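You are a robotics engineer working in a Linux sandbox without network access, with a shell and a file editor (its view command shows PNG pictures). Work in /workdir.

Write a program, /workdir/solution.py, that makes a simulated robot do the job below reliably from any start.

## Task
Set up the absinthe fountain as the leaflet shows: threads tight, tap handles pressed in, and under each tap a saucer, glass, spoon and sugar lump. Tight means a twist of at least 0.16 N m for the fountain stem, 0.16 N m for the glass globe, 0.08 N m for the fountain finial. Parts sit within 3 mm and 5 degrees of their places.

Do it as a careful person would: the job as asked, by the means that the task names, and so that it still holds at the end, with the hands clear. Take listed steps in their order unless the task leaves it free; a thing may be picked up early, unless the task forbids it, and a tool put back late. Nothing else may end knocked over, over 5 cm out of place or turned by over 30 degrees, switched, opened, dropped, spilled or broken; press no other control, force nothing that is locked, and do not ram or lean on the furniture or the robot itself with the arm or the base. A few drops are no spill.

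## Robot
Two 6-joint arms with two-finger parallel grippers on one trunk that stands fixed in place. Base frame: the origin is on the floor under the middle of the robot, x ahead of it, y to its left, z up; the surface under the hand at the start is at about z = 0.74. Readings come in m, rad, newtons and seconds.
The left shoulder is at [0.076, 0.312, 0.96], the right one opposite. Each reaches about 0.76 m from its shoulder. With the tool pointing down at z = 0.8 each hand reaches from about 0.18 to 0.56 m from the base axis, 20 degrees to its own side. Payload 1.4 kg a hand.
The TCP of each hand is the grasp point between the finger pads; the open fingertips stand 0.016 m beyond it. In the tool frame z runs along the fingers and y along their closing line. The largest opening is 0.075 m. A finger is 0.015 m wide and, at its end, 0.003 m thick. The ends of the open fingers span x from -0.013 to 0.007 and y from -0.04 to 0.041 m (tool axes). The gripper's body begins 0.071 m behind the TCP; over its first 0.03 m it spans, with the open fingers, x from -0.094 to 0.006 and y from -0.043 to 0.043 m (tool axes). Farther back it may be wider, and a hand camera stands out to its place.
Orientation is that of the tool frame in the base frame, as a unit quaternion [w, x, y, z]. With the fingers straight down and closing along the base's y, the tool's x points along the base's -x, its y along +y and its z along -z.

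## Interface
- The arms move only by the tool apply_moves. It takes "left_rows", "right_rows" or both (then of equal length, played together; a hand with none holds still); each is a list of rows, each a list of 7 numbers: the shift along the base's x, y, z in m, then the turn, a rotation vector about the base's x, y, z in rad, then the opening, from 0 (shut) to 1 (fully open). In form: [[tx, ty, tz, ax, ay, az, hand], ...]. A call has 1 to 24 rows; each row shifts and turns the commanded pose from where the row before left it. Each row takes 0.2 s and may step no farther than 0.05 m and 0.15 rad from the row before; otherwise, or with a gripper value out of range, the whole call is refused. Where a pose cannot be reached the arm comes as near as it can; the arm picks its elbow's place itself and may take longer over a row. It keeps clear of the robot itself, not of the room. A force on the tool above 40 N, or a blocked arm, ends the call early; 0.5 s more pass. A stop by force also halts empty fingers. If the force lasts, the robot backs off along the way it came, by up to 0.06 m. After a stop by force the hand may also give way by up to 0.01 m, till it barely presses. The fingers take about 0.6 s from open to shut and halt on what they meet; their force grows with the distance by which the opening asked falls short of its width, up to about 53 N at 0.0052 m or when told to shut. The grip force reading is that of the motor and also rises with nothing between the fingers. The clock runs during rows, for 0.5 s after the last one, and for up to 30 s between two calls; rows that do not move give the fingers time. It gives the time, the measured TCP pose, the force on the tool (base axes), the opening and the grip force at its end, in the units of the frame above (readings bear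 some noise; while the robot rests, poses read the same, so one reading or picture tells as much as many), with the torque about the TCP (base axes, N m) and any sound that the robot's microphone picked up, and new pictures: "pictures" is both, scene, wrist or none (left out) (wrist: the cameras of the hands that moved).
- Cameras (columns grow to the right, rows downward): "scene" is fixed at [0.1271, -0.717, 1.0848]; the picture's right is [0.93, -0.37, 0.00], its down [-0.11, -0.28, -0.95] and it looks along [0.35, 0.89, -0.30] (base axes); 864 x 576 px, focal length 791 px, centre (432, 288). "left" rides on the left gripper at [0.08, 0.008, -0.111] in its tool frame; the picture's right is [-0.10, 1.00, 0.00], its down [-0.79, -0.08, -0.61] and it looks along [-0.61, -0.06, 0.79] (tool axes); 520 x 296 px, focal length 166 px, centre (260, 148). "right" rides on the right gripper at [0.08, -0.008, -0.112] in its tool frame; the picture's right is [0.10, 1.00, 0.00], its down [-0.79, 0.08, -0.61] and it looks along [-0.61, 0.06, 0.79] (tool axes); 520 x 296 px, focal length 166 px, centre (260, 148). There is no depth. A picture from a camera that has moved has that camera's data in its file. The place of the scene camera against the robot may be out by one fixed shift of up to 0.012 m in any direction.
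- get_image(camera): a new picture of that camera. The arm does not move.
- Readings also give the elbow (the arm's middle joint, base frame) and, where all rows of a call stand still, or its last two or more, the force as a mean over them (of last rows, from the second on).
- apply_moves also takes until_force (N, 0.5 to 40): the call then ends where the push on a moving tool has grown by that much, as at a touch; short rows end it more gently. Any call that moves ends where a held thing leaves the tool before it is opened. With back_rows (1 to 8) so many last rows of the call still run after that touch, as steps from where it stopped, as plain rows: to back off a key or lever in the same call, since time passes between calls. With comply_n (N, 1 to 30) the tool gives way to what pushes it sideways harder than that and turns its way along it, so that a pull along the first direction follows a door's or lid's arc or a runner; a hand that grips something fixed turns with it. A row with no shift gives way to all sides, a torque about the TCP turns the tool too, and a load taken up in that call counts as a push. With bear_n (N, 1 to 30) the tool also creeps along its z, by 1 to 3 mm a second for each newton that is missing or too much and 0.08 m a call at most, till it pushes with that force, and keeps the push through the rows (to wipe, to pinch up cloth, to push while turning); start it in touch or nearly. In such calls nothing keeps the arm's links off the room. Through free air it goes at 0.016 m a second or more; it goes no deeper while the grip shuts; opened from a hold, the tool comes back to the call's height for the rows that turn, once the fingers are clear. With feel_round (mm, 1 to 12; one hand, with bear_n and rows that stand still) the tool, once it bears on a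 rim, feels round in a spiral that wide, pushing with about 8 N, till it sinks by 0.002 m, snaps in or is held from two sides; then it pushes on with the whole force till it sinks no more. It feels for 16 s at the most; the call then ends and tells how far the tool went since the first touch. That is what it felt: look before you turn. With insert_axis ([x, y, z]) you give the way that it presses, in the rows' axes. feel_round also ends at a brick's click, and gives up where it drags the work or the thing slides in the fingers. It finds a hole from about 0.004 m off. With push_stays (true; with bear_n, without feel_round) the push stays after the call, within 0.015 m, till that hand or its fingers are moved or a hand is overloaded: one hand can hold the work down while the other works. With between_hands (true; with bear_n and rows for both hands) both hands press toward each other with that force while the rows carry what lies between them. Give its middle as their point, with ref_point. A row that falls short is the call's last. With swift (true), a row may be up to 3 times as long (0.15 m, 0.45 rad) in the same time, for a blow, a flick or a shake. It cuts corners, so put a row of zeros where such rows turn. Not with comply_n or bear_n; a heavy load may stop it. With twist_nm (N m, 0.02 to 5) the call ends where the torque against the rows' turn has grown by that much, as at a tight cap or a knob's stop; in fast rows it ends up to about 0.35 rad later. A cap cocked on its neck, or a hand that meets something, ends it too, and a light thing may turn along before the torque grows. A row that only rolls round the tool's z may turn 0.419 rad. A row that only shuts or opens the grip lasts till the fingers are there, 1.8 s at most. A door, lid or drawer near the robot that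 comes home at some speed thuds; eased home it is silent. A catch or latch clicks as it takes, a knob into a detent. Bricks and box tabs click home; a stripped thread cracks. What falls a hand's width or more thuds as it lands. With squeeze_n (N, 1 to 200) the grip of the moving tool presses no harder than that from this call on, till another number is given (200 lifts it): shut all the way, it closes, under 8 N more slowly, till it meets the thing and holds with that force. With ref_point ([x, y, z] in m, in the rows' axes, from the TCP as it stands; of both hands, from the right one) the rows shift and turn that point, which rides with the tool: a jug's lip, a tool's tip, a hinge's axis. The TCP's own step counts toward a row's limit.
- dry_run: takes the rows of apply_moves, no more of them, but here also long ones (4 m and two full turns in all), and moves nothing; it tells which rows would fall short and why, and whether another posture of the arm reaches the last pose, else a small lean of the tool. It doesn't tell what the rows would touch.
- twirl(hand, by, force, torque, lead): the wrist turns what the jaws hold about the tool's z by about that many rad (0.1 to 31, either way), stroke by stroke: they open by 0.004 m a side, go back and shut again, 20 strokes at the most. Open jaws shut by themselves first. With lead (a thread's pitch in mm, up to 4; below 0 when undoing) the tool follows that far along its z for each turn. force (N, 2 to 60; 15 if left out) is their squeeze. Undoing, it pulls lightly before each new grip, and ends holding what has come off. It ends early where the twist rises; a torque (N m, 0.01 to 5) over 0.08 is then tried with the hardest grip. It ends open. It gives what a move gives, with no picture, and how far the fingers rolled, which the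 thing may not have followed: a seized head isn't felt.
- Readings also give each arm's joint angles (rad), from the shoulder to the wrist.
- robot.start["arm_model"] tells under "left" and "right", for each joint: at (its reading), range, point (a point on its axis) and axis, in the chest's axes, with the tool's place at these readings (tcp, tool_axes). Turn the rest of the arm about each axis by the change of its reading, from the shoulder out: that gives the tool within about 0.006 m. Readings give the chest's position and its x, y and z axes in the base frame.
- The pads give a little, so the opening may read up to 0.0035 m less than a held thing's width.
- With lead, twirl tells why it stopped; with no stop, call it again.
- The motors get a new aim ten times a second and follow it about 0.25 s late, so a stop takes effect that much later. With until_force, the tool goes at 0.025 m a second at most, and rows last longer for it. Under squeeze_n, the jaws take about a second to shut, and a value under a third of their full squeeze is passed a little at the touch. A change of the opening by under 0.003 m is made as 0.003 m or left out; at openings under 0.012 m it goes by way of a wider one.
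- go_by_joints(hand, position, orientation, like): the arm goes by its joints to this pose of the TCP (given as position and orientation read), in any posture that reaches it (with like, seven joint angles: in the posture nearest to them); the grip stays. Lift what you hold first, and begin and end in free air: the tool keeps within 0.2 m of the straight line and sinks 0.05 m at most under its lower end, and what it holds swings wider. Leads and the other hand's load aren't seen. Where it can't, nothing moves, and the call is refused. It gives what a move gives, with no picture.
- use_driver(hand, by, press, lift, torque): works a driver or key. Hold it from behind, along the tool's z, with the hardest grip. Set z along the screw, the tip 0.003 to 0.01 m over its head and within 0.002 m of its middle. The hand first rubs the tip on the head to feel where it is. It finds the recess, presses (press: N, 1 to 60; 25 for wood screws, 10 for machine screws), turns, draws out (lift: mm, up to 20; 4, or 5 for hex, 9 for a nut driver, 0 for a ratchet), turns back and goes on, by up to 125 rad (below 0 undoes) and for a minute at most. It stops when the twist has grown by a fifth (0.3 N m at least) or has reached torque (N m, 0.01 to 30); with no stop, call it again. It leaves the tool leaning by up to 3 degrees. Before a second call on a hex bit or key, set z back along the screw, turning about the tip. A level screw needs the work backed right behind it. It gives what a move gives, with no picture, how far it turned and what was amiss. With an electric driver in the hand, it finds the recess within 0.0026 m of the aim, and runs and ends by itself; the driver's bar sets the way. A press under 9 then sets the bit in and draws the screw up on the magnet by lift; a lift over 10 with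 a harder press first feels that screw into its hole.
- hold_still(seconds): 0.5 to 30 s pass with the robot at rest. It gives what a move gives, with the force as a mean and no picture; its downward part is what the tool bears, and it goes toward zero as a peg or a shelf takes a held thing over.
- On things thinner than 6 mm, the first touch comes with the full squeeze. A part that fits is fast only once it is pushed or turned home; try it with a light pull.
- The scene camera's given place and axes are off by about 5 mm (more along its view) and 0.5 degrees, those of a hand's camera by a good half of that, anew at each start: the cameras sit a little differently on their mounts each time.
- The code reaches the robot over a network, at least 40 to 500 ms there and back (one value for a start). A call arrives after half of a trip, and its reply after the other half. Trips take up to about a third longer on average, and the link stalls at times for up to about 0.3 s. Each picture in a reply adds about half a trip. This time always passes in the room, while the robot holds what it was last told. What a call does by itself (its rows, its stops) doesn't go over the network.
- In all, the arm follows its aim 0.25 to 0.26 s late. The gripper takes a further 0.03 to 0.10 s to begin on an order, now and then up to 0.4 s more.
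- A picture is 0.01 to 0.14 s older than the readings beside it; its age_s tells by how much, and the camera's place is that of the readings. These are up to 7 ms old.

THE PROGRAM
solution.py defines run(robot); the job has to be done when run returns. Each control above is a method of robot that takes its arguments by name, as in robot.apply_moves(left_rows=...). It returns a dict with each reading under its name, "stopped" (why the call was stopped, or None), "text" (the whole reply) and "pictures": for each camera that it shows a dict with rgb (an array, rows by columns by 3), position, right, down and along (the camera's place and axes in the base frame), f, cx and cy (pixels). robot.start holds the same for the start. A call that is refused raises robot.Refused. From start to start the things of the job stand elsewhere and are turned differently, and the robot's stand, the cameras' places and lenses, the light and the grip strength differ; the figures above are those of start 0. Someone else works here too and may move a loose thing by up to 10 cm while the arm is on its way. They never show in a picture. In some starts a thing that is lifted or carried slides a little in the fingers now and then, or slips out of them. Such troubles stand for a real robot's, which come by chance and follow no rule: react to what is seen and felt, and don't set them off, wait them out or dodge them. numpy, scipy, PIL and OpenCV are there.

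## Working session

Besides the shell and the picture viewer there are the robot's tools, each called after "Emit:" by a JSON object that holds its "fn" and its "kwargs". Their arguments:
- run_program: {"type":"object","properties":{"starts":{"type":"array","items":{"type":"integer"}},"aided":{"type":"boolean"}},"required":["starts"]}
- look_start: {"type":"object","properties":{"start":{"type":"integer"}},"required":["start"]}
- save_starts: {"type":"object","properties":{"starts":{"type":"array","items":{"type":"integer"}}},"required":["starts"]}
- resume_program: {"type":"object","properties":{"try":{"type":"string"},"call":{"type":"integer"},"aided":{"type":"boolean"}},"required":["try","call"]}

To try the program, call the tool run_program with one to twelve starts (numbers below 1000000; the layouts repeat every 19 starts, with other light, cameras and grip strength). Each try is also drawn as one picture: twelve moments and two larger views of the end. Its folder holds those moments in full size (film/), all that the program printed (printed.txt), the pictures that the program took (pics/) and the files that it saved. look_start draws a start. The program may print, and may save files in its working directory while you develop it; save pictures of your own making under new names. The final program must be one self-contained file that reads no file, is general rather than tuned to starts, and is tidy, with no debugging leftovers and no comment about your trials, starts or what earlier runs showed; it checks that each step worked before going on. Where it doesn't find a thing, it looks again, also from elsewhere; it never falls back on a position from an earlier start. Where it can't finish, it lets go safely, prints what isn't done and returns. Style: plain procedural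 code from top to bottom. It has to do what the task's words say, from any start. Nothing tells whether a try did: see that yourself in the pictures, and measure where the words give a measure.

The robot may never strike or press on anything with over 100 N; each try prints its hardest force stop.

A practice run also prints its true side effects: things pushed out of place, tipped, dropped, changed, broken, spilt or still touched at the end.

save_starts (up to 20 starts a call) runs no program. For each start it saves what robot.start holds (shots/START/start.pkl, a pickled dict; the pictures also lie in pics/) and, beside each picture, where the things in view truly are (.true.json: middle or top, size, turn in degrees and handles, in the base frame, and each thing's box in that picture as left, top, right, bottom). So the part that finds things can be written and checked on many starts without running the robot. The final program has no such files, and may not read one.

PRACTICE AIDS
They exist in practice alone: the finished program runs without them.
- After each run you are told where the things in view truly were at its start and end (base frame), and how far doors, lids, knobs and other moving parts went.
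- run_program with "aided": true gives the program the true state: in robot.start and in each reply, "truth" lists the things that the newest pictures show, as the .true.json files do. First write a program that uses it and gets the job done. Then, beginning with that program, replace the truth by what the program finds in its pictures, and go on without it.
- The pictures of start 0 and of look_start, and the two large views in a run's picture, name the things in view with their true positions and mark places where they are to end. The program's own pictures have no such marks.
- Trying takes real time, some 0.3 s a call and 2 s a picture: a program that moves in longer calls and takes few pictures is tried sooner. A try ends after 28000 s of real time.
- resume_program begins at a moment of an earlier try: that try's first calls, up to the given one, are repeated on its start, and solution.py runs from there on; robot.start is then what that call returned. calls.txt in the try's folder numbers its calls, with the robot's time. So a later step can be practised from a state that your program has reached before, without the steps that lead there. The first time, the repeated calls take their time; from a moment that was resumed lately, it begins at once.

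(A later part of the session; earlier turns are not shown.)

Emit:
{"fn": "run_program", "kwargs": {"starts": [92,93,94,95,96,97,98,99,100,101]}}

```text
start 92: the program ran to its end; ended at 580 s after 256 calls; force stops 0; side effects: none; picture: runs/051_start92/film.png
truly, at the start (base frame, m): marble plinth middle [0.493, 0.252, 0.756], turned -92.0 degrees; tap bar middle [0.344, 0.215, 0.777], turned -87.0 degrees; rubber washer middle [0.361, 0.429, 0.757], turned -119.0 degrees; ice guard middle [0.576, -0.24, 0.796], turned 158.0 degrees; fountain lid middle [0.49, -0.088, 0.758], turned 104.0 degrees; bistro saucer middle [0.381, 0.714, 0.75], turned 165.0 degrees; absinthe glass middle [0.666, 0.583, 0.802], turned 88.0 degrees; absinthe spoon middle [0.508, 0.591, 0.753], turned -168.0 degrees; sugar lump middle [0.368, -0.178, 0.752], turned -105.0 degrees; bistro saucer middle [0.534, 0.732, 0.75], turned -82.0 degrees; absinthe glass middle [0.671, 0.7, 0.802], turned 38.0 degrees; absinthe spoon middle [0.526, 0.513, 0.753], turned -168.0 degrees; sugar lump middle [0.368, -0.212, 0.752], turned -75.0 degrees; fountain stem middle [0.663, 0.488, 0.86], turned -76.0 degrees; glass globe middle [0.649, -0.074, 0.797], turned -22.0 degrees; fountain finial middle [0.75, -0.222, 0.751], turned 62.0 degrees
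truly, at the end (base frame, m): marble plinth middle [0.493, 0.252, 0.756], turned -92.0 degrees; rubber washer middle [0.361, 0.429, 0.757], turned -119.0 degrees; ice guard middle [0.576, -0.24, 0.796], turned 158.0 degrees; fountain lid middle [0.49, -0.088, 0.758], turned 104.0 degrees; bistro saucer middle [0.381, 0.714, 0.75], turned 165.0 degrees; absinthe glass middle [0.666, 0.583, 0.802], turned 88.0 degrees; absinthe spoon middle [0.508, 0.591, 0.753], turned -168.0 degrees; sugar lump middle [0.368, -0.178, 0.752], turned -105.0 degrees; bistro saucer middle [0.534, 0.732, 0.75], turned -82.0 degrees; absinthe glass middle [0.671, 0.7, 0.802], turned 38.0 degrees; absinthe spoon middle [0.526, 0.513, 0.753], turned -168.0 degrees; sugar lump middle [0.368, -0.212, 0.752], turned -75.0 degrees; fountain stem middle [0.61, 0.286, 0.856], turned -77.0 degrees; glass globe middle [0.649, -0.074, 0.797], turned -22.0 degrees; fountain finial middle [0.75, -0.222, 0.751], turned 62.0 degrees; tap handle middle [0.449, -0.17, 0.748], turned -59.0 degrees
Trying the stem again: the stem slipped out of the fingers.
Trying the stem again: the stem is not where it was put.
Stopped: the stem cannot be found.
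Not done: stem, bar, washer, globe, handle 1, handle 2, guard, finial, lid, saucer 1, saucer 2, glass 1, glass 2, spoon 1, spoon 2, sugar 1, sugar 2.

start 93: the program ran to its end; ended at 4025 s after 2477 calls; force stops 0; side effects: none; picture: runs/051_start93/film.png
truly, at the start (base frame, m): marble plinth middle [0.445, 0.243, 0.756], turned -94.0 degrees; tap bar middle [0.312, 0.284, 0.777], turned -90.0 degrees; rubber washer middle [0.324, 0.477, 0.757], turned -92.0 degrees; ice guard middle [0.535, -0.251, 0.796], turned 71.0 degrees; fountain lid middle [0.457, -0.018, 0.758], turned -170.0 degrees; bistro saucer middle [0.301, 0.714, 0.75], turned -42.0 degrees; absinthe glass middle [0.603, 0.619, 0.802], turned -107.0 degrees; absinthe spoon middle [0.455, 0.587, 0.753], turned -177.0 degrees; sugar lump middle [0.337, -0.202, 0.752], turned -98.0 degrees; bistro saucer middle [0.471, 0.722, 0.75], turned 149.0 degrees; absinthe glass middle [0.626, 0.729, 0.802], turned 159.0 degrees; absinthe spoon middle [0.459, 0.507, 0.753], turned -177.0 degrees; sugar lump middle [0.341, -0.236, 0.752], turned -68.0 degrees; fountain stem middle [0.683, 0.51, 0.86], turned -147.0 degrees; glass globe middle [0.647, -0.13, 0.797], turned 179.0 degrees; fountain finial middle [0.491, -0.116, 0.751], turned 14.0 degrees
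truly, at the end (base frame, m): marble plinth middle [0.445, 0.243, 0.756], turned -94.0 degrees; tap bar middle [0.445, 0.242, 0.975], turned -93.0 degrees; rubber washer middle [0.445, 0.242, 0.99], turned -127.0 degrees; fountain lid middle [0.444, 0.243, 1.142], turned 143.0 degrees; bistro saucer middle [0.435, 0.125, 0.765], turned -129.0 degrees; absinthe glass middle [0.436, 0.125, 0.822], turned -97.0 degrees; absinthe spoon middle [0.42, 0.364, 0.886], turned 176.0 degrees; sugar lump middle [0.452, 0.361, 0.895], turned -93.0 degrees; bistro saucer middle [0.452, 0.361, 0.765], turned 118.0 degrees; absinthe glass middle [0.453, 0.36, 0.822], turned 115.0 degrees; absinthe spoon middle [0.406, 0.126, 0.886], turned 175.0 degrees; sugar lump middle [0.437, 0.123, 0.895], turned 86.0 degrees; fountain stem middle [0.445, 0.243, 0.88], turned -154.0 degrees; glass globe middle [0.445, 0.243, 1.061], turned -119.0 degrees; fountain finial middle [0.444, 0.243, 1.168], turned 88.0 degrees; tap handle middle [0.45, 0.328, 0.996], turned 86.0 degrees
Trying the saucer 2 again: the saucer 2 was not between the fingers.
Trying the spoon 1 again: the spoon 1 sits off its place.
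Trying the spoon 1 again: the spoon 1 sits off its place.
Trying the sugar 2 again: the sugar 2 sits off its place.
To be put right: the spoon 1 is not where it was put.
Trying the spoon 1 again: the spoon 1 sits off its place.
The fountain is set up.

start 94: the program ran to its end; ended at 4020 s after 2312 calls; force stops 0; side effects: none; picture: runs/051_start94/film.png
truly, at the start (base frame, m): marble plinth middle [0.393, 0.266, 0.756], turned -84.0 degrees; tap bar middle [0.262, 0.212, 0.777], turned -92.0 degrees; rubber washer middle [0.25, 0.408, 0.757], turned -97.0 degrees; ice guard middle [0.437, -0.261, 0.796], turned -172.0 degrees; fountain lid middle [0.36, -0.027, 0.758], turned 148.0 degrees; bistro saucer middle [0.28, 0.75, 0.75], turned -30.0 degrees; absinthe glass middle [0.542, 0.624, 0.802], turned -84.0 degrees; absinthe spoon middle [0.388, 0.611, 0.753], turned -177.0 degrees; sugar lump middle [0.326, -0.159, 0.752], turned -96.0 degrees; bistro saucer middle [0.432, 0.744, 0.75], turned -93.0 degrees; absinthe glass middle [0.579, 0.72, 0.802], turned 100.0 degrees; absinthe spoon middle [0.392, 0.531, 0.753], turned -177.0 degrees; sugar lump middle [0.331, -0.193, 0.752], turned -66.0 degrees; fountain stem middle [0.602, 0.51, 0.86], turned 175.0 degrees; glass globe middle [0.621, -0.075, 0.797], turned -80.0 degrees; fountain finial middle [0.481, -0.102, 0.751], turned -75.0 degrees
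truly, at the end (base frame, m): marble plinth middle [0.393, 0.265, 0.756], turned -85.0 degrees; tap bar middle [0.394, 0.265, 0.975], turned -85.0 degrees; bistro saucer middle [0.405, 0.15, 0.765], turned -97.0 degrees; absinthe glass middle [0.406, 0.148, 0.822], turned -129.0 degrees; absinthe spoon middle [0.35, 0.38, 0.886], turned -175.0 degrees; sugar lump middle [0.381, 0.381, 0.895], turned 94.0 degrees; bistro saucer middle [0.381, 0.384, 0.765], turned 172.0 degrees; absinthe glass middle [0.382, 0.383, 0.822], turned 42.0 degrees; absinthe spoon middle [0.374, 0.144, 0.886], turned -174.0 degrees; sugar lump middle [0.403, 0.147, 0.895], turned -84.0 degrees; fountain stem middle [0.393, 0.265, 0.88], turned 145.0 degrees; glass globe middle [0.393, 0.265, 1.061], turned 22.0 degrees; tap handle middle [0.386, 0.351, 0.996], turned 97.0 degrees; service coupe middle [0.3, -0.55, 0.799], turned -90.0 degrees; lemon service bottle middle [0.425, -0.55, 0.825], turned -110.0 degrees; washer holder middle [0.25, 0.408, 0.751], turned -97.0 degrees
Trying the washer again: the washer could not be reached.
Trying the globe again: the globe lies otherwise than was thought.
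Trying the handle 2 again: the handle 2 sits off its place.
Trying the finial again: the finial is not where it was.
Trying the saucer 2 again: the saucer 2 was not between the fingers.
To be put right: the sugar 2 sits off its place.
Trying the sugar 2 again: the sugar 2 sits off its place.
The fountain is set up.

start 95: the program ran to its end; ended at 4150 s after 2326 calls; force stops 0; side effects: none; picture: runs/051_start95/film.png
truly, at the start (base frame, m): marble plinth middle [0.481, 0.239, 0.756], turned -88.0 degrees; tap bar middle [0.37, 0.23, 0.777], turned -90.0 degrees; rubber washer middle [0.358, 0.446, 0.757], turned -112.0 degrees; ice guard middle [0.486, -0.133, 0.796], turned -138.0 degrees; fountain lid middle [0.501, -0.024, 0.758], turned -90.0 degrees; bistro saucer middle [0.39, 0.774, 0.75], turned 50.0 degrees; absinthe glass middle [0.652, 0.642, 0.802], turned 125.0 degrees; absinthe spoon middle [0.481, 0.603, 0.753], turned -168.0 degrees; sugar lump middle [0.381, -0.181, 0.752], turned -136.0 degrees; bistro saucer middle [0.534, 0.718, 0.75], turned -86.0 degrees; absinthe glass middle [0.668, 0.755, 0.802], turned 88.0 degrees; absinthe spoon middle [0.498, 0.525, 0.753], turned -168.0 degrees; sugar lump middle [0.363, -0.21, 0.752], turned -106.0 degrees; fountain stem middle [0.629, 0.508, 0.759], turned 24.0 degrees; glass globe middle [0.631, -0.15, 0.797], turned 84.0 degrees; fountain finial middle [0.313, 0.112, 0.751], turned 42.0 degrees
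truly, at the end (base frame, m): marble plinth middle [0.481, 0.239, 0.756], turned -88.0 degrees; tap bar middle [0.481, 0.239, 0.975], turned -88.0 degrees; rubber washer middle [0.481, 0.239, 0.99], turned -125.0 degrees; fountain lid middle [0.481, 0.239, 1.142], turned -113.0 degrees; bistro saucer middle [0.477, 0.357, 0.765], turned -69.0 degrees; absinthe glass middle [0.485, 0.122, 0.822], turned 122.0 degrees; absinthe spoon middle [0.444, 0.356, 0.886], turned -177.0 degrees; sugar lump middle [0.477, 0.357, 0.895], turned -87.0 degrees; bistro saucer middle [0.485, 0.121, 0.765], turned -104.0 degrees; absinthe glass middle [0.474, 0.356, 0.822], turned 75.0 degrees; absinthe spoon middle [0.455, 0.119, 0.886], turned -178.0 degrees; sugar lump middle [0.487, 0.121, 0.895], turned 3.0 degrees; fountain stem middle [0.481, 0.239, 0.88], turned -176.0 degrees; glass globe middle [0.481, 0.239, 1.061], turned 109.0 degrees; fountain finial middle [0.481, 0.239, 1.168], turned 128.0 degrees; tap handle middle [0.478, 0.325, 0.996], turned 92.0 degrees
Trying the handle 2 again: the handle 2 sits off its place.
Trying the glass 2 again: the glass 2 moved in the fingers.
Trying the spoon 1 again: the spoon 1 sits off its place.
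Trying the sugar 1 again: the sugar 1 sits off its place.
Trying the sugar 1 again: the sugar 1 sits off its place.
Trying the sugar 1 again: the sugar 1 sits off its place.
The fountain is set up.

start 96: the program ran to its end; ended at 4703 s after 2766 calls; force stops 1, the hardest at 40 N; side effects: none; picture: runs/051_start96/film.png
truly, at the start (base frame, m): marble plinth middle [0.492, 0.233, 0.756], turned -90.0 degrees; tap bar middle [0.341, 0.214, 0.777], turned -90.0 degrees; rubber washer middle [0.346, 0.426, 0.757], turned -81.0 degrees; ice guard middle [0.595, -0.063, 0.796], turned 95.0 degrees; fountain lid middle [0.482, -0.031, 0.758], turned -32.0 degrees; bistro saucer middle [0.348, 0.733, 0.75], turned 97.0 degrees; absinthe glass middle [0.642, 0.68, 0.802], turned 104.0 degrees; absinthe spoon middle [0.471, 0.603, 0.753], turned 177.0 degrees; sugar lump middle [0.459, -0.26, 0.752], turned -135.0 degrees; bistro saucer middle [0.499, 0.732, 0.75], turned 138.0 degrees; absinthe glass middle [0.655, 0.778, 0.802], turned -13.0 degrees; absinthe spoon middle [0.468, 0.523, 0.753], turned 177.0 degrees; sugar lump middle [0.442, -0.29, 0.752], turned -105.0 degrees; fountain stem middle [0.649, 0.481, 0.76], turned -57.0 degrees; glass globe middle [0.7, -0.074, 0.81], turned -86.0 degrees; fountain finial middle [0.419, -0.176, 0.751], turned -164.0 degrees
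truly, at the end (base frame, m): marble plinth middle [0.493, 0.234, 0.756], turned -90.0 degrees; tap bar middle [0.493, 0.233, 0.975], turned -90.0 degrees; rubber washer middle [0.493, 0.233, 0.99], turned -134.0 degrees; fountain lid middle [0.493, 0.233, 1.142], turned 151.0 degrees; bistro saucer middle [0.493, 0.116, 0.765], turned 8.0 degrees; absinthe glass middle [0.494, 0.117, 0.822], turned 73.0 degrees; absinthe spoon middle [0.462, 0.35, 0.886], turned -180.0 degrees; sugar lump middle [0.459, -0.26, 0.752], turned -135.0 degrees; bistro saucer middle [0.493, 0.35, 0.765], turned 78.0 degrees; absinthe glass middle [0.493, 0.35, 0.822], turned -65.0 degrees; absinthe spoon middle [0.463, 0.117, 0.886], turned -180.0 degrees; sugar lump middle [0.363, 0.485, 0.748], turned -99.0 degrees; fountain stem middle [0.493, 0.234, 0.88], turned 177.0 degrees; glass globe middle [0.493, 0.234, 1.061], turned -71.0 degrees; fountain finial middle [0.493, 0.233, 1.168], turned 49.0 degrees; tap handle middle [0.494, 0.147, 0.996], turned 86.0 degrees
Trying the finial again: the lid is not where it was.
Trying the finial again: the lid is not where it was.
Trying the finial again: the lid is not where it was.
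Trying the finial again: the lid is not where it was.
Trying the finial again: the finial lies otherwise than was thought.
Trying the glass 2 again: the glass 2 is not where it was.
Trying the glass 2 again: the glass 2 sits off its place.
Trying the glass 2 again: the glass 2 sits off its place.
Trying the sugar 1 again: a pose is out of the right arm's reach.
Trying the sugar 1 again: the sugar 1 is not where it was.
Trying the sugar 1 again: the right arm was held up: stopped in row 2 (right hand): the force on the tool passed its limit at 40 N (the readings are from after the stop); the commanded pose is now the measured one.
Trying the sugar 1 again: the sugar 1 is not where it was.
Trying the sugar 1 again: the right arm was held up: fell short.
Stopped: the sugar 1 could not be brought to its place.
Not done: sugar 1, sugar 2.

start 97: the program ran to its end; ended at 4378 s after 2580 calls; force stops 0; side effects: none; picture: runs/051_start97/film.png
truly, at the start (base frame, m): marble plinth middle [0.384, 0.313, 0.756], turned 89.0 degrees; tap bar middle [0.265, 0.303, 0.777], turned -96.0 degrees; rubber washer middle [0.27, 0.568, 0.757], turned -106.0 degrees; ice guard middle [0.469, -0.048, 0.796], turned -29.0 degrees; fountain lid middle [0.529, -0.15, 0.758], turned -60.0 degrees; bistro saucer middle [0.29, 0.831, 0.75], turned -85.0 degrees; absinthe glass middle [0.614, 0.667, 0.802], turned 5.0 degrees; absinthe spoon middle [0.405, 0.665, 0.753], turned -178.0 degrees; sugar lump middle [0.307, -0.164, 0.752], turned -109.0 degrees; bistro saucer middle [0.481, 0.818, 0.75], turned -101.0 degrees; absinthe glass middle [0.602, 0.807, 0.802], turned -65.0 degrees; absinthe spoon middle [0.408, 0.585, 0.753], turned -178.0 degrees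; sugar lump middle [0.305, -0.198, 0.752], turned -79.0 degrees; fountain stem middle [0.571, 0.59, 0.76], turned -96.0 degrees; glass globe middle [0.636, 0.047, 0.797], turned -7.0 degrees; fountain finial middle [0.415, -0.141, 0.751], turned -52.0 degrees
truly, at the end (base frame, m): marble plinth middle [0.384, 0.313, 0.756], turned 89.0 degrees; tap bar middle [0.383, 0.313, 0.975], turned -92.0 degrees; fountain lid middle [0.383, 0.314, 1.142], turned -57.0 degrees; bistro saucer middle [0.38, 0.194, 0.765], turned -145.0 degrees; absinthe glass middle [0.382, 0.194, 0.822], turned 54.0 degrees; absinthe spoon middle [0.352, 0.432, 0.886], turned 180.0 degrees; sugar lump middle [0.385, 0.431, 0.895], turned 89.0 degrees; bistro saucer middle [0.384, 0.432, 0.765], turned 143.0 degrees; absinthe glass middle [0.383, 0.433, 0.822], turned -117.0 degrees; absinthe spoon middle [0.348, 0.196, 0.886], turned 179.0 degrees; sugar lump middle [0.381, 0.195, 0.895], turned 89.0 degrees; fountain stem middle [0.384, 0.313, 0.88], turned 127.0 degrees; glass globe middle [0.384, 0.313, 1.061], turned 2.0 degrees; fountain finial middle [0.383, 0.314, 1.168], turned -148.0 degrees; tap handle middle [0.379, 0.226, 0.996], turned 87.0 degrees; tap handle middle [0.386, 0.399, 0.996], turned 90.0 degrees
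Trying the stem again: the stem did not go in.
Trying the stem again: the stem moved in the fingers.
Trying the stem again: the stem did not catch its thread.
Trying the stem again: the stem moved in the fingers.
Trying the stem again: the stem moved in the fingers.
Trying the stem again: the stem met something over the table.
Trying the stem again: the globe has been moved.
Trying the stem again: the stem is not where it was.
Trying the globe again: the globe lies otherwise than was thought.
Trying the globe again: the globe could not be reached.
Trying the globe again: the globe could not be reached.
Trying the handle 2 again: the handle 2 lies otherwise than was thought.
Trying the saucer 2 again: the saucer 2 was not between the fingers.
The fountain is set up.

start 98: the program ran to its end; ended at 4138 s after 2278 calls; force stops 0; side effects: none; picture: runs/051_start98/film.png
truly, at the start (base frame, m): marble plinth middle [0.444, 0.275, 0.756], turned -93.0 degrees; tap bar middle [0.307, 0.257, 0.777], turned -102.0 degrees; rubber washer middle [0.306, 0.457, 0.757], turned -79.0 degrees; ice guard middle [0.455, -0.071, 0.796], turned 166.0 degrees; fountain lid middle [0.538, -0.276, 0.758], turned -125.0 degrees; bistro saucer middle [0.341, 0.729, 0.75], turned 118.0 degrees; absinthe glass middle [0.629, 0.566, 0.802], turned 93.0 degrees; absinthe spoon middle [0.494, 0.593, 0.753], turned 169.0 degrees; sugar lump middle [0.374, -0.245, 0.752], turned -130.0 degrees; bistro saucer middle [0.49, 0.728, 0.75], turned -174.0 degrees; absinthe glass middle [0.608, 0.681, 0.802], turned 0.0 degrees; absinthe spoon middle [0.479, 0.514, 0.753], turned 169.0 degrees; sugar lump middle [0.359, -0.276, 0.752], turned -100.0 degrees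; fountain stem middle [0.685, 0.487, 0.86], turned -84.0 degrees; glass globe middle [0.624, -0.062, 0.81], turned -96.0 degrees; fountain finial middle [0.304, 0.069, 0.751], turned 120.0 degrees
truly, at the end (base frame, m): marble plinth middle [0.444, 0.276, 0.756], turned -93.0 degrees; tap bar middle [0.444, 0.276, 0.975], turned -93.0 degrees; fountain lid middle [0.443, 0.276, 1.142], turned -123.0 degrees; bistro saucer middle [0.451, 0.394, 0.765], turned 20.0 degrees; absinthe glass middle [0.45, 0.394, 0.822], turned 84.0 degrees; absinthe spoon middle [0.404, 0.16, 0.886], turned 176.0 degrees; sugar lump middle [0.45, 0.394, 0.895], turned -4.0 degrees; bistro saucer middle [0.437, 0.158, 0.765], turned 159.0 degrees; absinthe glass middle [0.436, 0.158, 0.822], turned 1.0 degrees; absinthe spoon middle [0.417, 0.396, 0.886], turned 177.0 degrees; sugar lump middle [0.437, 0.158, 0.895], turned -4.0 degrees; fountain stem middle [0.444, 0.276, 0.88], turned -83.0 degrees; glass globe middle [0.444, 0.276, 1.061], turned -64.0 degrees; fountain finial middle [0.443, 0.276, 1.168], turned 108.0 degrees; tap handle middle [0.439, 0.19, 0.996], turned 87.0 degrees; tap handle middle [0.449, 0.361, 0.996], turned -93.0 degrees
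Trying the washer again: the washer could not be reached.
Trying the globe again: the globe did not go in.
Trying the handle 2 again: the handle 2 slipped out of the fingers.
Trying the sugar 1 again: the sugar 1 could not be reached.
The fountain is set up.

start 99: the program ran to its end; ended at 4654 s after 2249 calls; force stops 0; side effects: none; picture: runs/051_start99/film.png
truly, at the start (base frame, m): marble plinth middle [0.45, 0.18, 0.756], turned -90.0 degrees; tap bar middle [0.341, 0.241, 0.777], turned -85.0 degrees; rubber washer middle [0.315, 0.44, 0.757], turned -53.0 degrees; ice guard middle [0.432, -0.213, 0.796], turned 78.0 degrees; fountain lid middle [0.464, -0.113, 0.758], turned -109.0 degrees; bistro saucer middle [0.341, 0.671, 0.75], turned -97.0 degrees; absinthe glass middle [0.608, 0.469, 0.802], turned -120.0 degrees; absinthe spoon middle [0.455, 0.553, 0.753], turned -178.0 degrees; sugar lump middle [0.307, -0.285, 0.752], turned -108.0 degrees; bistro saucer middle [0.498, 0.706, 0.75], turned -65.0 degrees; absinthe glass middle [0.628, 0.684, 0.802], turned 86.0 degrees; absinthe spoon middle [0.458, 0.473, 0.753], turned -178.0 degrees; sugar lump middle [0.305, -0.319, 0.752], turned -78.0 degrees; fountain stem middle [0.628, 0.45, 0.76], turned -100.0 degrees; glass globe middle [0.654, -0.164, 0.797], turned 143.0 degrees; fountain finial middle [0.435, -0.026, 0.751], turned -153.0 degrees
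truly, at the end (base frame, m): marble plinth middle [0.45, 0.18, 0.756], turned -90.0 degrees; tap bar middle [0.45, 0.18, 0.975], turned -90.0 degrees; rubber washer middle [0.45, 0.18, 0.99], turned -98.0 degrees; fountain lid middle [0.45, 0.179, 1.142], turned -127.0 degrees; bistro saucer middle [0.449, 0.063, 0.765], turned -173.0 degrees; absinthe glass middle [0.449, 0.299, 0.822], turned -176.0 degrees; absinthe spoon middle [0.418, 0.064, 0.886], turned 179.0 degrees; sugar lump middle [0.45, 0.299, 0.895], turned 90.0 degrees; bistro saucer middle [0.45, 0.298, 0.765], turned -135.0 degrees; absinthe glass middle [0.449, 0.063, 0.822], turned 0.0 degrees; absinthe spoon middle [0.419, 0.299, 0.886], turned -180.0 degrees; sugar lump middle [0.449, 0.064, 0.895], turned 89.0 degrees; fountain stem middle [0.45, 0.18, 0.88], turned 9.0 degrees; glass globe middle [0.45, 0.18, 1.061], turned -72.0 degrees; fountain finial middle [0.45, 0.179, 1.168], turned 103.0 degrees; tap handle middle [0.45, 0.094, 0.996], turned 90.0 degrees
Trying the stem again: the stem is not where it was.
Trying the stem again: the stem moved in the fingers.
Trying the globe again: the globe moved in the fingers.
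Trying the globe again: the globe is not where it was.
Trying the globe again: the plinth could not be reached.
Trying the handle 2 again: the handle 2 lies otherwise than was thought.
Trying the saucer 2 again: the saucer 2 was not between the fingers.
Trying the saucer 2 again: the glass 1 has been moved.
Trying the glass 2 again: the glass 2 sits off its place.
Trying the sugar 2 again: the sugar 2 is not where it was.
To be put right: the left arm was held up: stopped in row 9 (left hand): the arm was blocked; the commanded pose is now the measured one.
The left hand is not at rest: the left arm was held up: stopped in row 6 (left hand): the arm was blocked; the commanded pose is now the measured one.
The fountain is set up.

start 100: the program ran to its end; ended at 3631 s after 2049 calls; force stops 0; side effects: none; picture: runs/051_start100/film.png
truly, at the start (base frame, m): marble plinth middle [0.481, 0.224, 0.756], turned -90.0 degrees; tap bar middle [0.351, 0.246, 0.777], turned -85.0 degrees; rubber washer middle [0.35, 0.442, 0.757], turned -110.0 degrees; ice guard middle [0.468, -0.293, 0.796], turned 174.0 degrees; fountain lid middle [0.493, -0.024, 0.758], turned -107.0 degrees; bistro saucer middle [0.417, 0.741, 0.75], turned -84.0 degrees; absinthe glass middle [0.665, 0.591, 0.802], turned 6.0 degrees; absinthe spoon middle [0.526, 0.564, 0.753], turned 178.0 degrees; sugar lump middle [0.474, -0.186, 0.752], turned -92.0 degrees; bistro saucer middle [0.547, 0.713, 0.75], turned -97.0 degrees; absinthe glass middle [0.67, 0.727, 0.802], turned 0.0 degrees; absinthe spoon middle [0.523, 0.484, 0.753], turned 178.0 degrees; sugar lump middle [0.482, -0.219, 0.752], turned -62.0 degrees; fountain stem middle [0.718, 0.498, 0.86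], turned -155.0 degrees; glass globe middle [0.679, -0.152, 0.797], turned 169.0 degrees; fountain finial middle [0.545, -0.116, 0.751], turned -4.0 degrees
truly, at the end (base frame, m): marble plinth middle [0.481, 0.225, 0.756], turned -91.0 degrees; tap bar middle [0.48, 0.224, 0.975], turned -90.0 degrees; fountain lid middle [0.48, 0.225, 1.142], turned -135.0 degrees; bistro saucer middle [0.478, 0.106, 0.765], turned -135.0 degrees; absinthe glass middle [0.482, 0.342, 0.822], turned -9.0 degrees; absinthe spoon middle [0.45, 0.343, 0.886], turned 180.0 degrees; sugar lump middle [0.482, 0.344, 0.895], turned 89.0 degrees; bistro saucer middle [0.484, 0.343, 0.765], turned -137.0 degrees; absinthe glass middle [0.478, 0.107, 0.822], turned -41.0 degrees; absinthe spoon middle [0.447, 0.108, 0.886], turned 179.0 degrees; sugar lump middle [0.478, 0.108, 0.895], turned 0.0 degrees; fountain stem middle [0.481, 0.225, 0.88], turned -170.0 degrees; glass globe middle [0.481, 0.225, 1.061], turned -105.0 degrees; fountain finial middle [0.48, 0.225, 1.168], turned 93.0 degrees; tap handle middle [0.48, 0.31, 0.996], turned 90.0 degrees; tap handle middle [0.481, 0.138, 0.996], turned 91.0 degrees
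Trying the globe again: the globe moved in the fingers.
The fountain is set up.

start 101: the program ran to its end; ended at 4124 s after 2511 calls; force stops 0; side effects: none; picture: runs/051_start101/film.png
truly, at the start (base frame, m): marble plinth middle [0.428, 0.261, 0.756], turned -89.0 degrees; tap bar middle [0.32, 0.272, 0.777], turned -88.0 degrees; rubber washer middle [0.312, 0.476, 0.757], turned -101.0 degrees; ice guard middle [0.485, -0.05, 0.796], turned 23.0 degrees; fountain lid middle [0.489, -0.145, 0.758], turned -9.0 degrees; bistro saucer middle [0.302, 0.702, 0.75], turned 97.0 degrees; absinthe glass middle [0.59, 0.603, 0.802], turned 105.0 degrees; absinthe spoon middle [0.447, 0.585, 0.753], turned 178.0 degrees; sugar lump middle [0.323, -0.24, 0.752], turned -80.0 degrees; bistro saucer middle [0.49, 0.738, 0.75], turned -104.0 degrees; absinthe glass middle [0.643, 0.713, 0.802], turned 162.0 degrees; absinthe spoon middle [0.444, 0.505, 0.753], turned 178.0 degrees; sugar lump middle [0.338, -0.27, 0.752], turned -50.0 degrees; fountain stem middle [0.633, 0.492, 0.86], turned -97.0 degrees; glass globe middle [0.607, -0.061, 0.81], turned -87.0 degrees; fountain finial middle [0.556, -0.268, 0.751], turned 1.0 degrees
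truly, at the end (base frame, m): marble plinth middle [0.427, 0.261, 0.756], turned -89.0 degrees; tap bar middle [0.427, 0.261, 0.975], turned -89.0 degrees; fountain lid middle [0.426, 0.26, 1.142], turned 120.0 degrees; bistro saucer middle [0.426, 0.379, 0.765], turned 9.0 degrees; absinthe glass middle [0.429, 0.144, 0.822], turned 78.0 degrees; absinthe spoon middle [0.396, 0.144, 0.886], turned -180.0 degrees; sugar lump middle [0.425, 0.378, 0.895], turned 91.0 degrees; bistro saucer middle [0.429, 0.143, 0.765], turned -143.0 degrees; absinthe glass middle [0.425, 0.378, 0.822], turned 88.0 degrees; absinthe spoon middle [0.393, 0.378, 0.886], turned -179.0 degrees; sugar lump middle [0.428, 0.145, 0.895], turned 90.0 degrees; fountain stem middle [0.427, 0.261, 0.88], turned -97.0 degrees; glass globe middle [0.427, 0.261, 1.061], turned -60.0 degrees; fountain finial middle [0.426, 0.26, 1.168], turned 55.0 degrees; tap handle middle [0.425, 0.347, 0.996], turned 94.0 degrees; tap handle middle [0.429, 0.175, 0.996], turned 94.0 degrees
Trying the handle 1 again: the handle 1 sits off its place.
Trying the handle 1 again: the handle 1 was not between the fingers.
Trying the handle 1 again: the handle 1 sits off its place.
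Trying the handle 1 again: the handle 1 was not between the fingers.
Trying the handle 1 again: the handle 1 sits off its place.
Trying the guard again: the guard sits off its place.
Trying the guard again: the guard could not be reached.
Trying the glass 1 again: the glass 1 is not where it was.
Trying the glass 1 again: the glass 1 sits off its place.
Trying the glass 2 again: the glass 2 sits off its place.
Trying the glass 2 again: the glass 2 sits off its place.
Trying the sugar 2 again: the sugar 2 sits off its place.
The fountain is set up.
```

View /workdir/runs/051_start92/film.png

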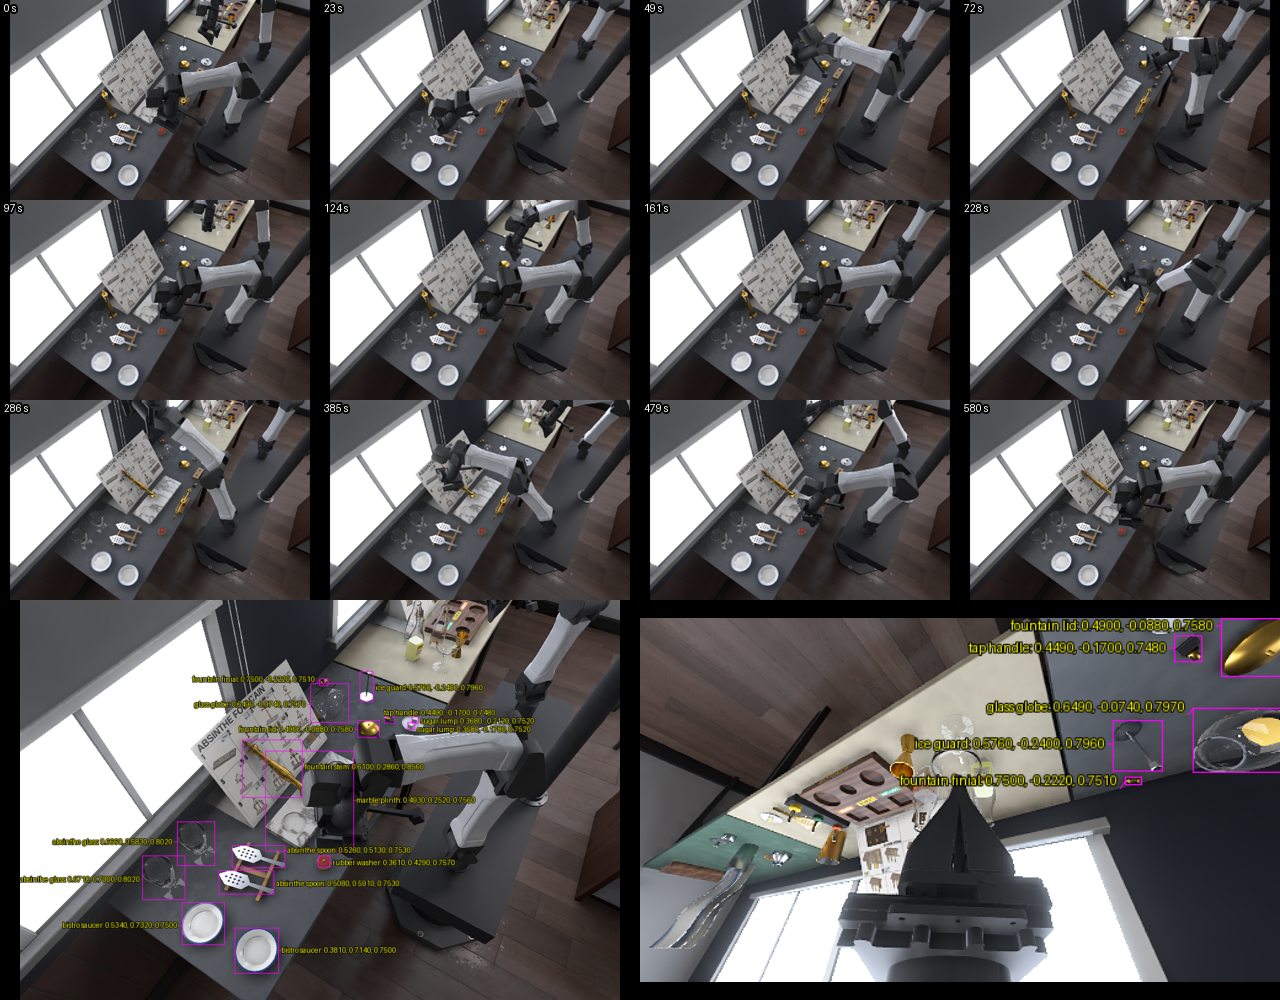

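```bash
cd /workdir; ls runs/051_start92 runs/051_start92/pics | head -20; ls runs/051_start92/pics | tail -3; sed -n '60,63p' runs/051_start92/calls.txt | cut -c1-300; grep -n -i -E "stop|left the|thud|short|block" runs/051_start92/calls.txt | cut -c1-200 | head; echo; grep -n -i -E "stop|short|block|thud" runs/051_start96/calls.txt | cut -c1-200 | tail; echo; grep -n -i -E "stop|short|block|thud" runs/051_start99/calls.txt | cut -c1-200 | tail
```

```text
runs/051_start92:
calls.txt
film
film.png
pics
printed.txt
solution.py

runs/051_start92/pics:
000_left.json
000_left.png
000_right.json
000_right.png
000_scene.json
000_scene.png
005_left.json
005_left.png
008_left.json
008_left.png
012_left.json
291_left.png
296_left.json
296_left.png
60 103.2 s get_image
61 106.3 s apply_moves
62 107.5 s apply_moves
63 107.8 s get_image
```

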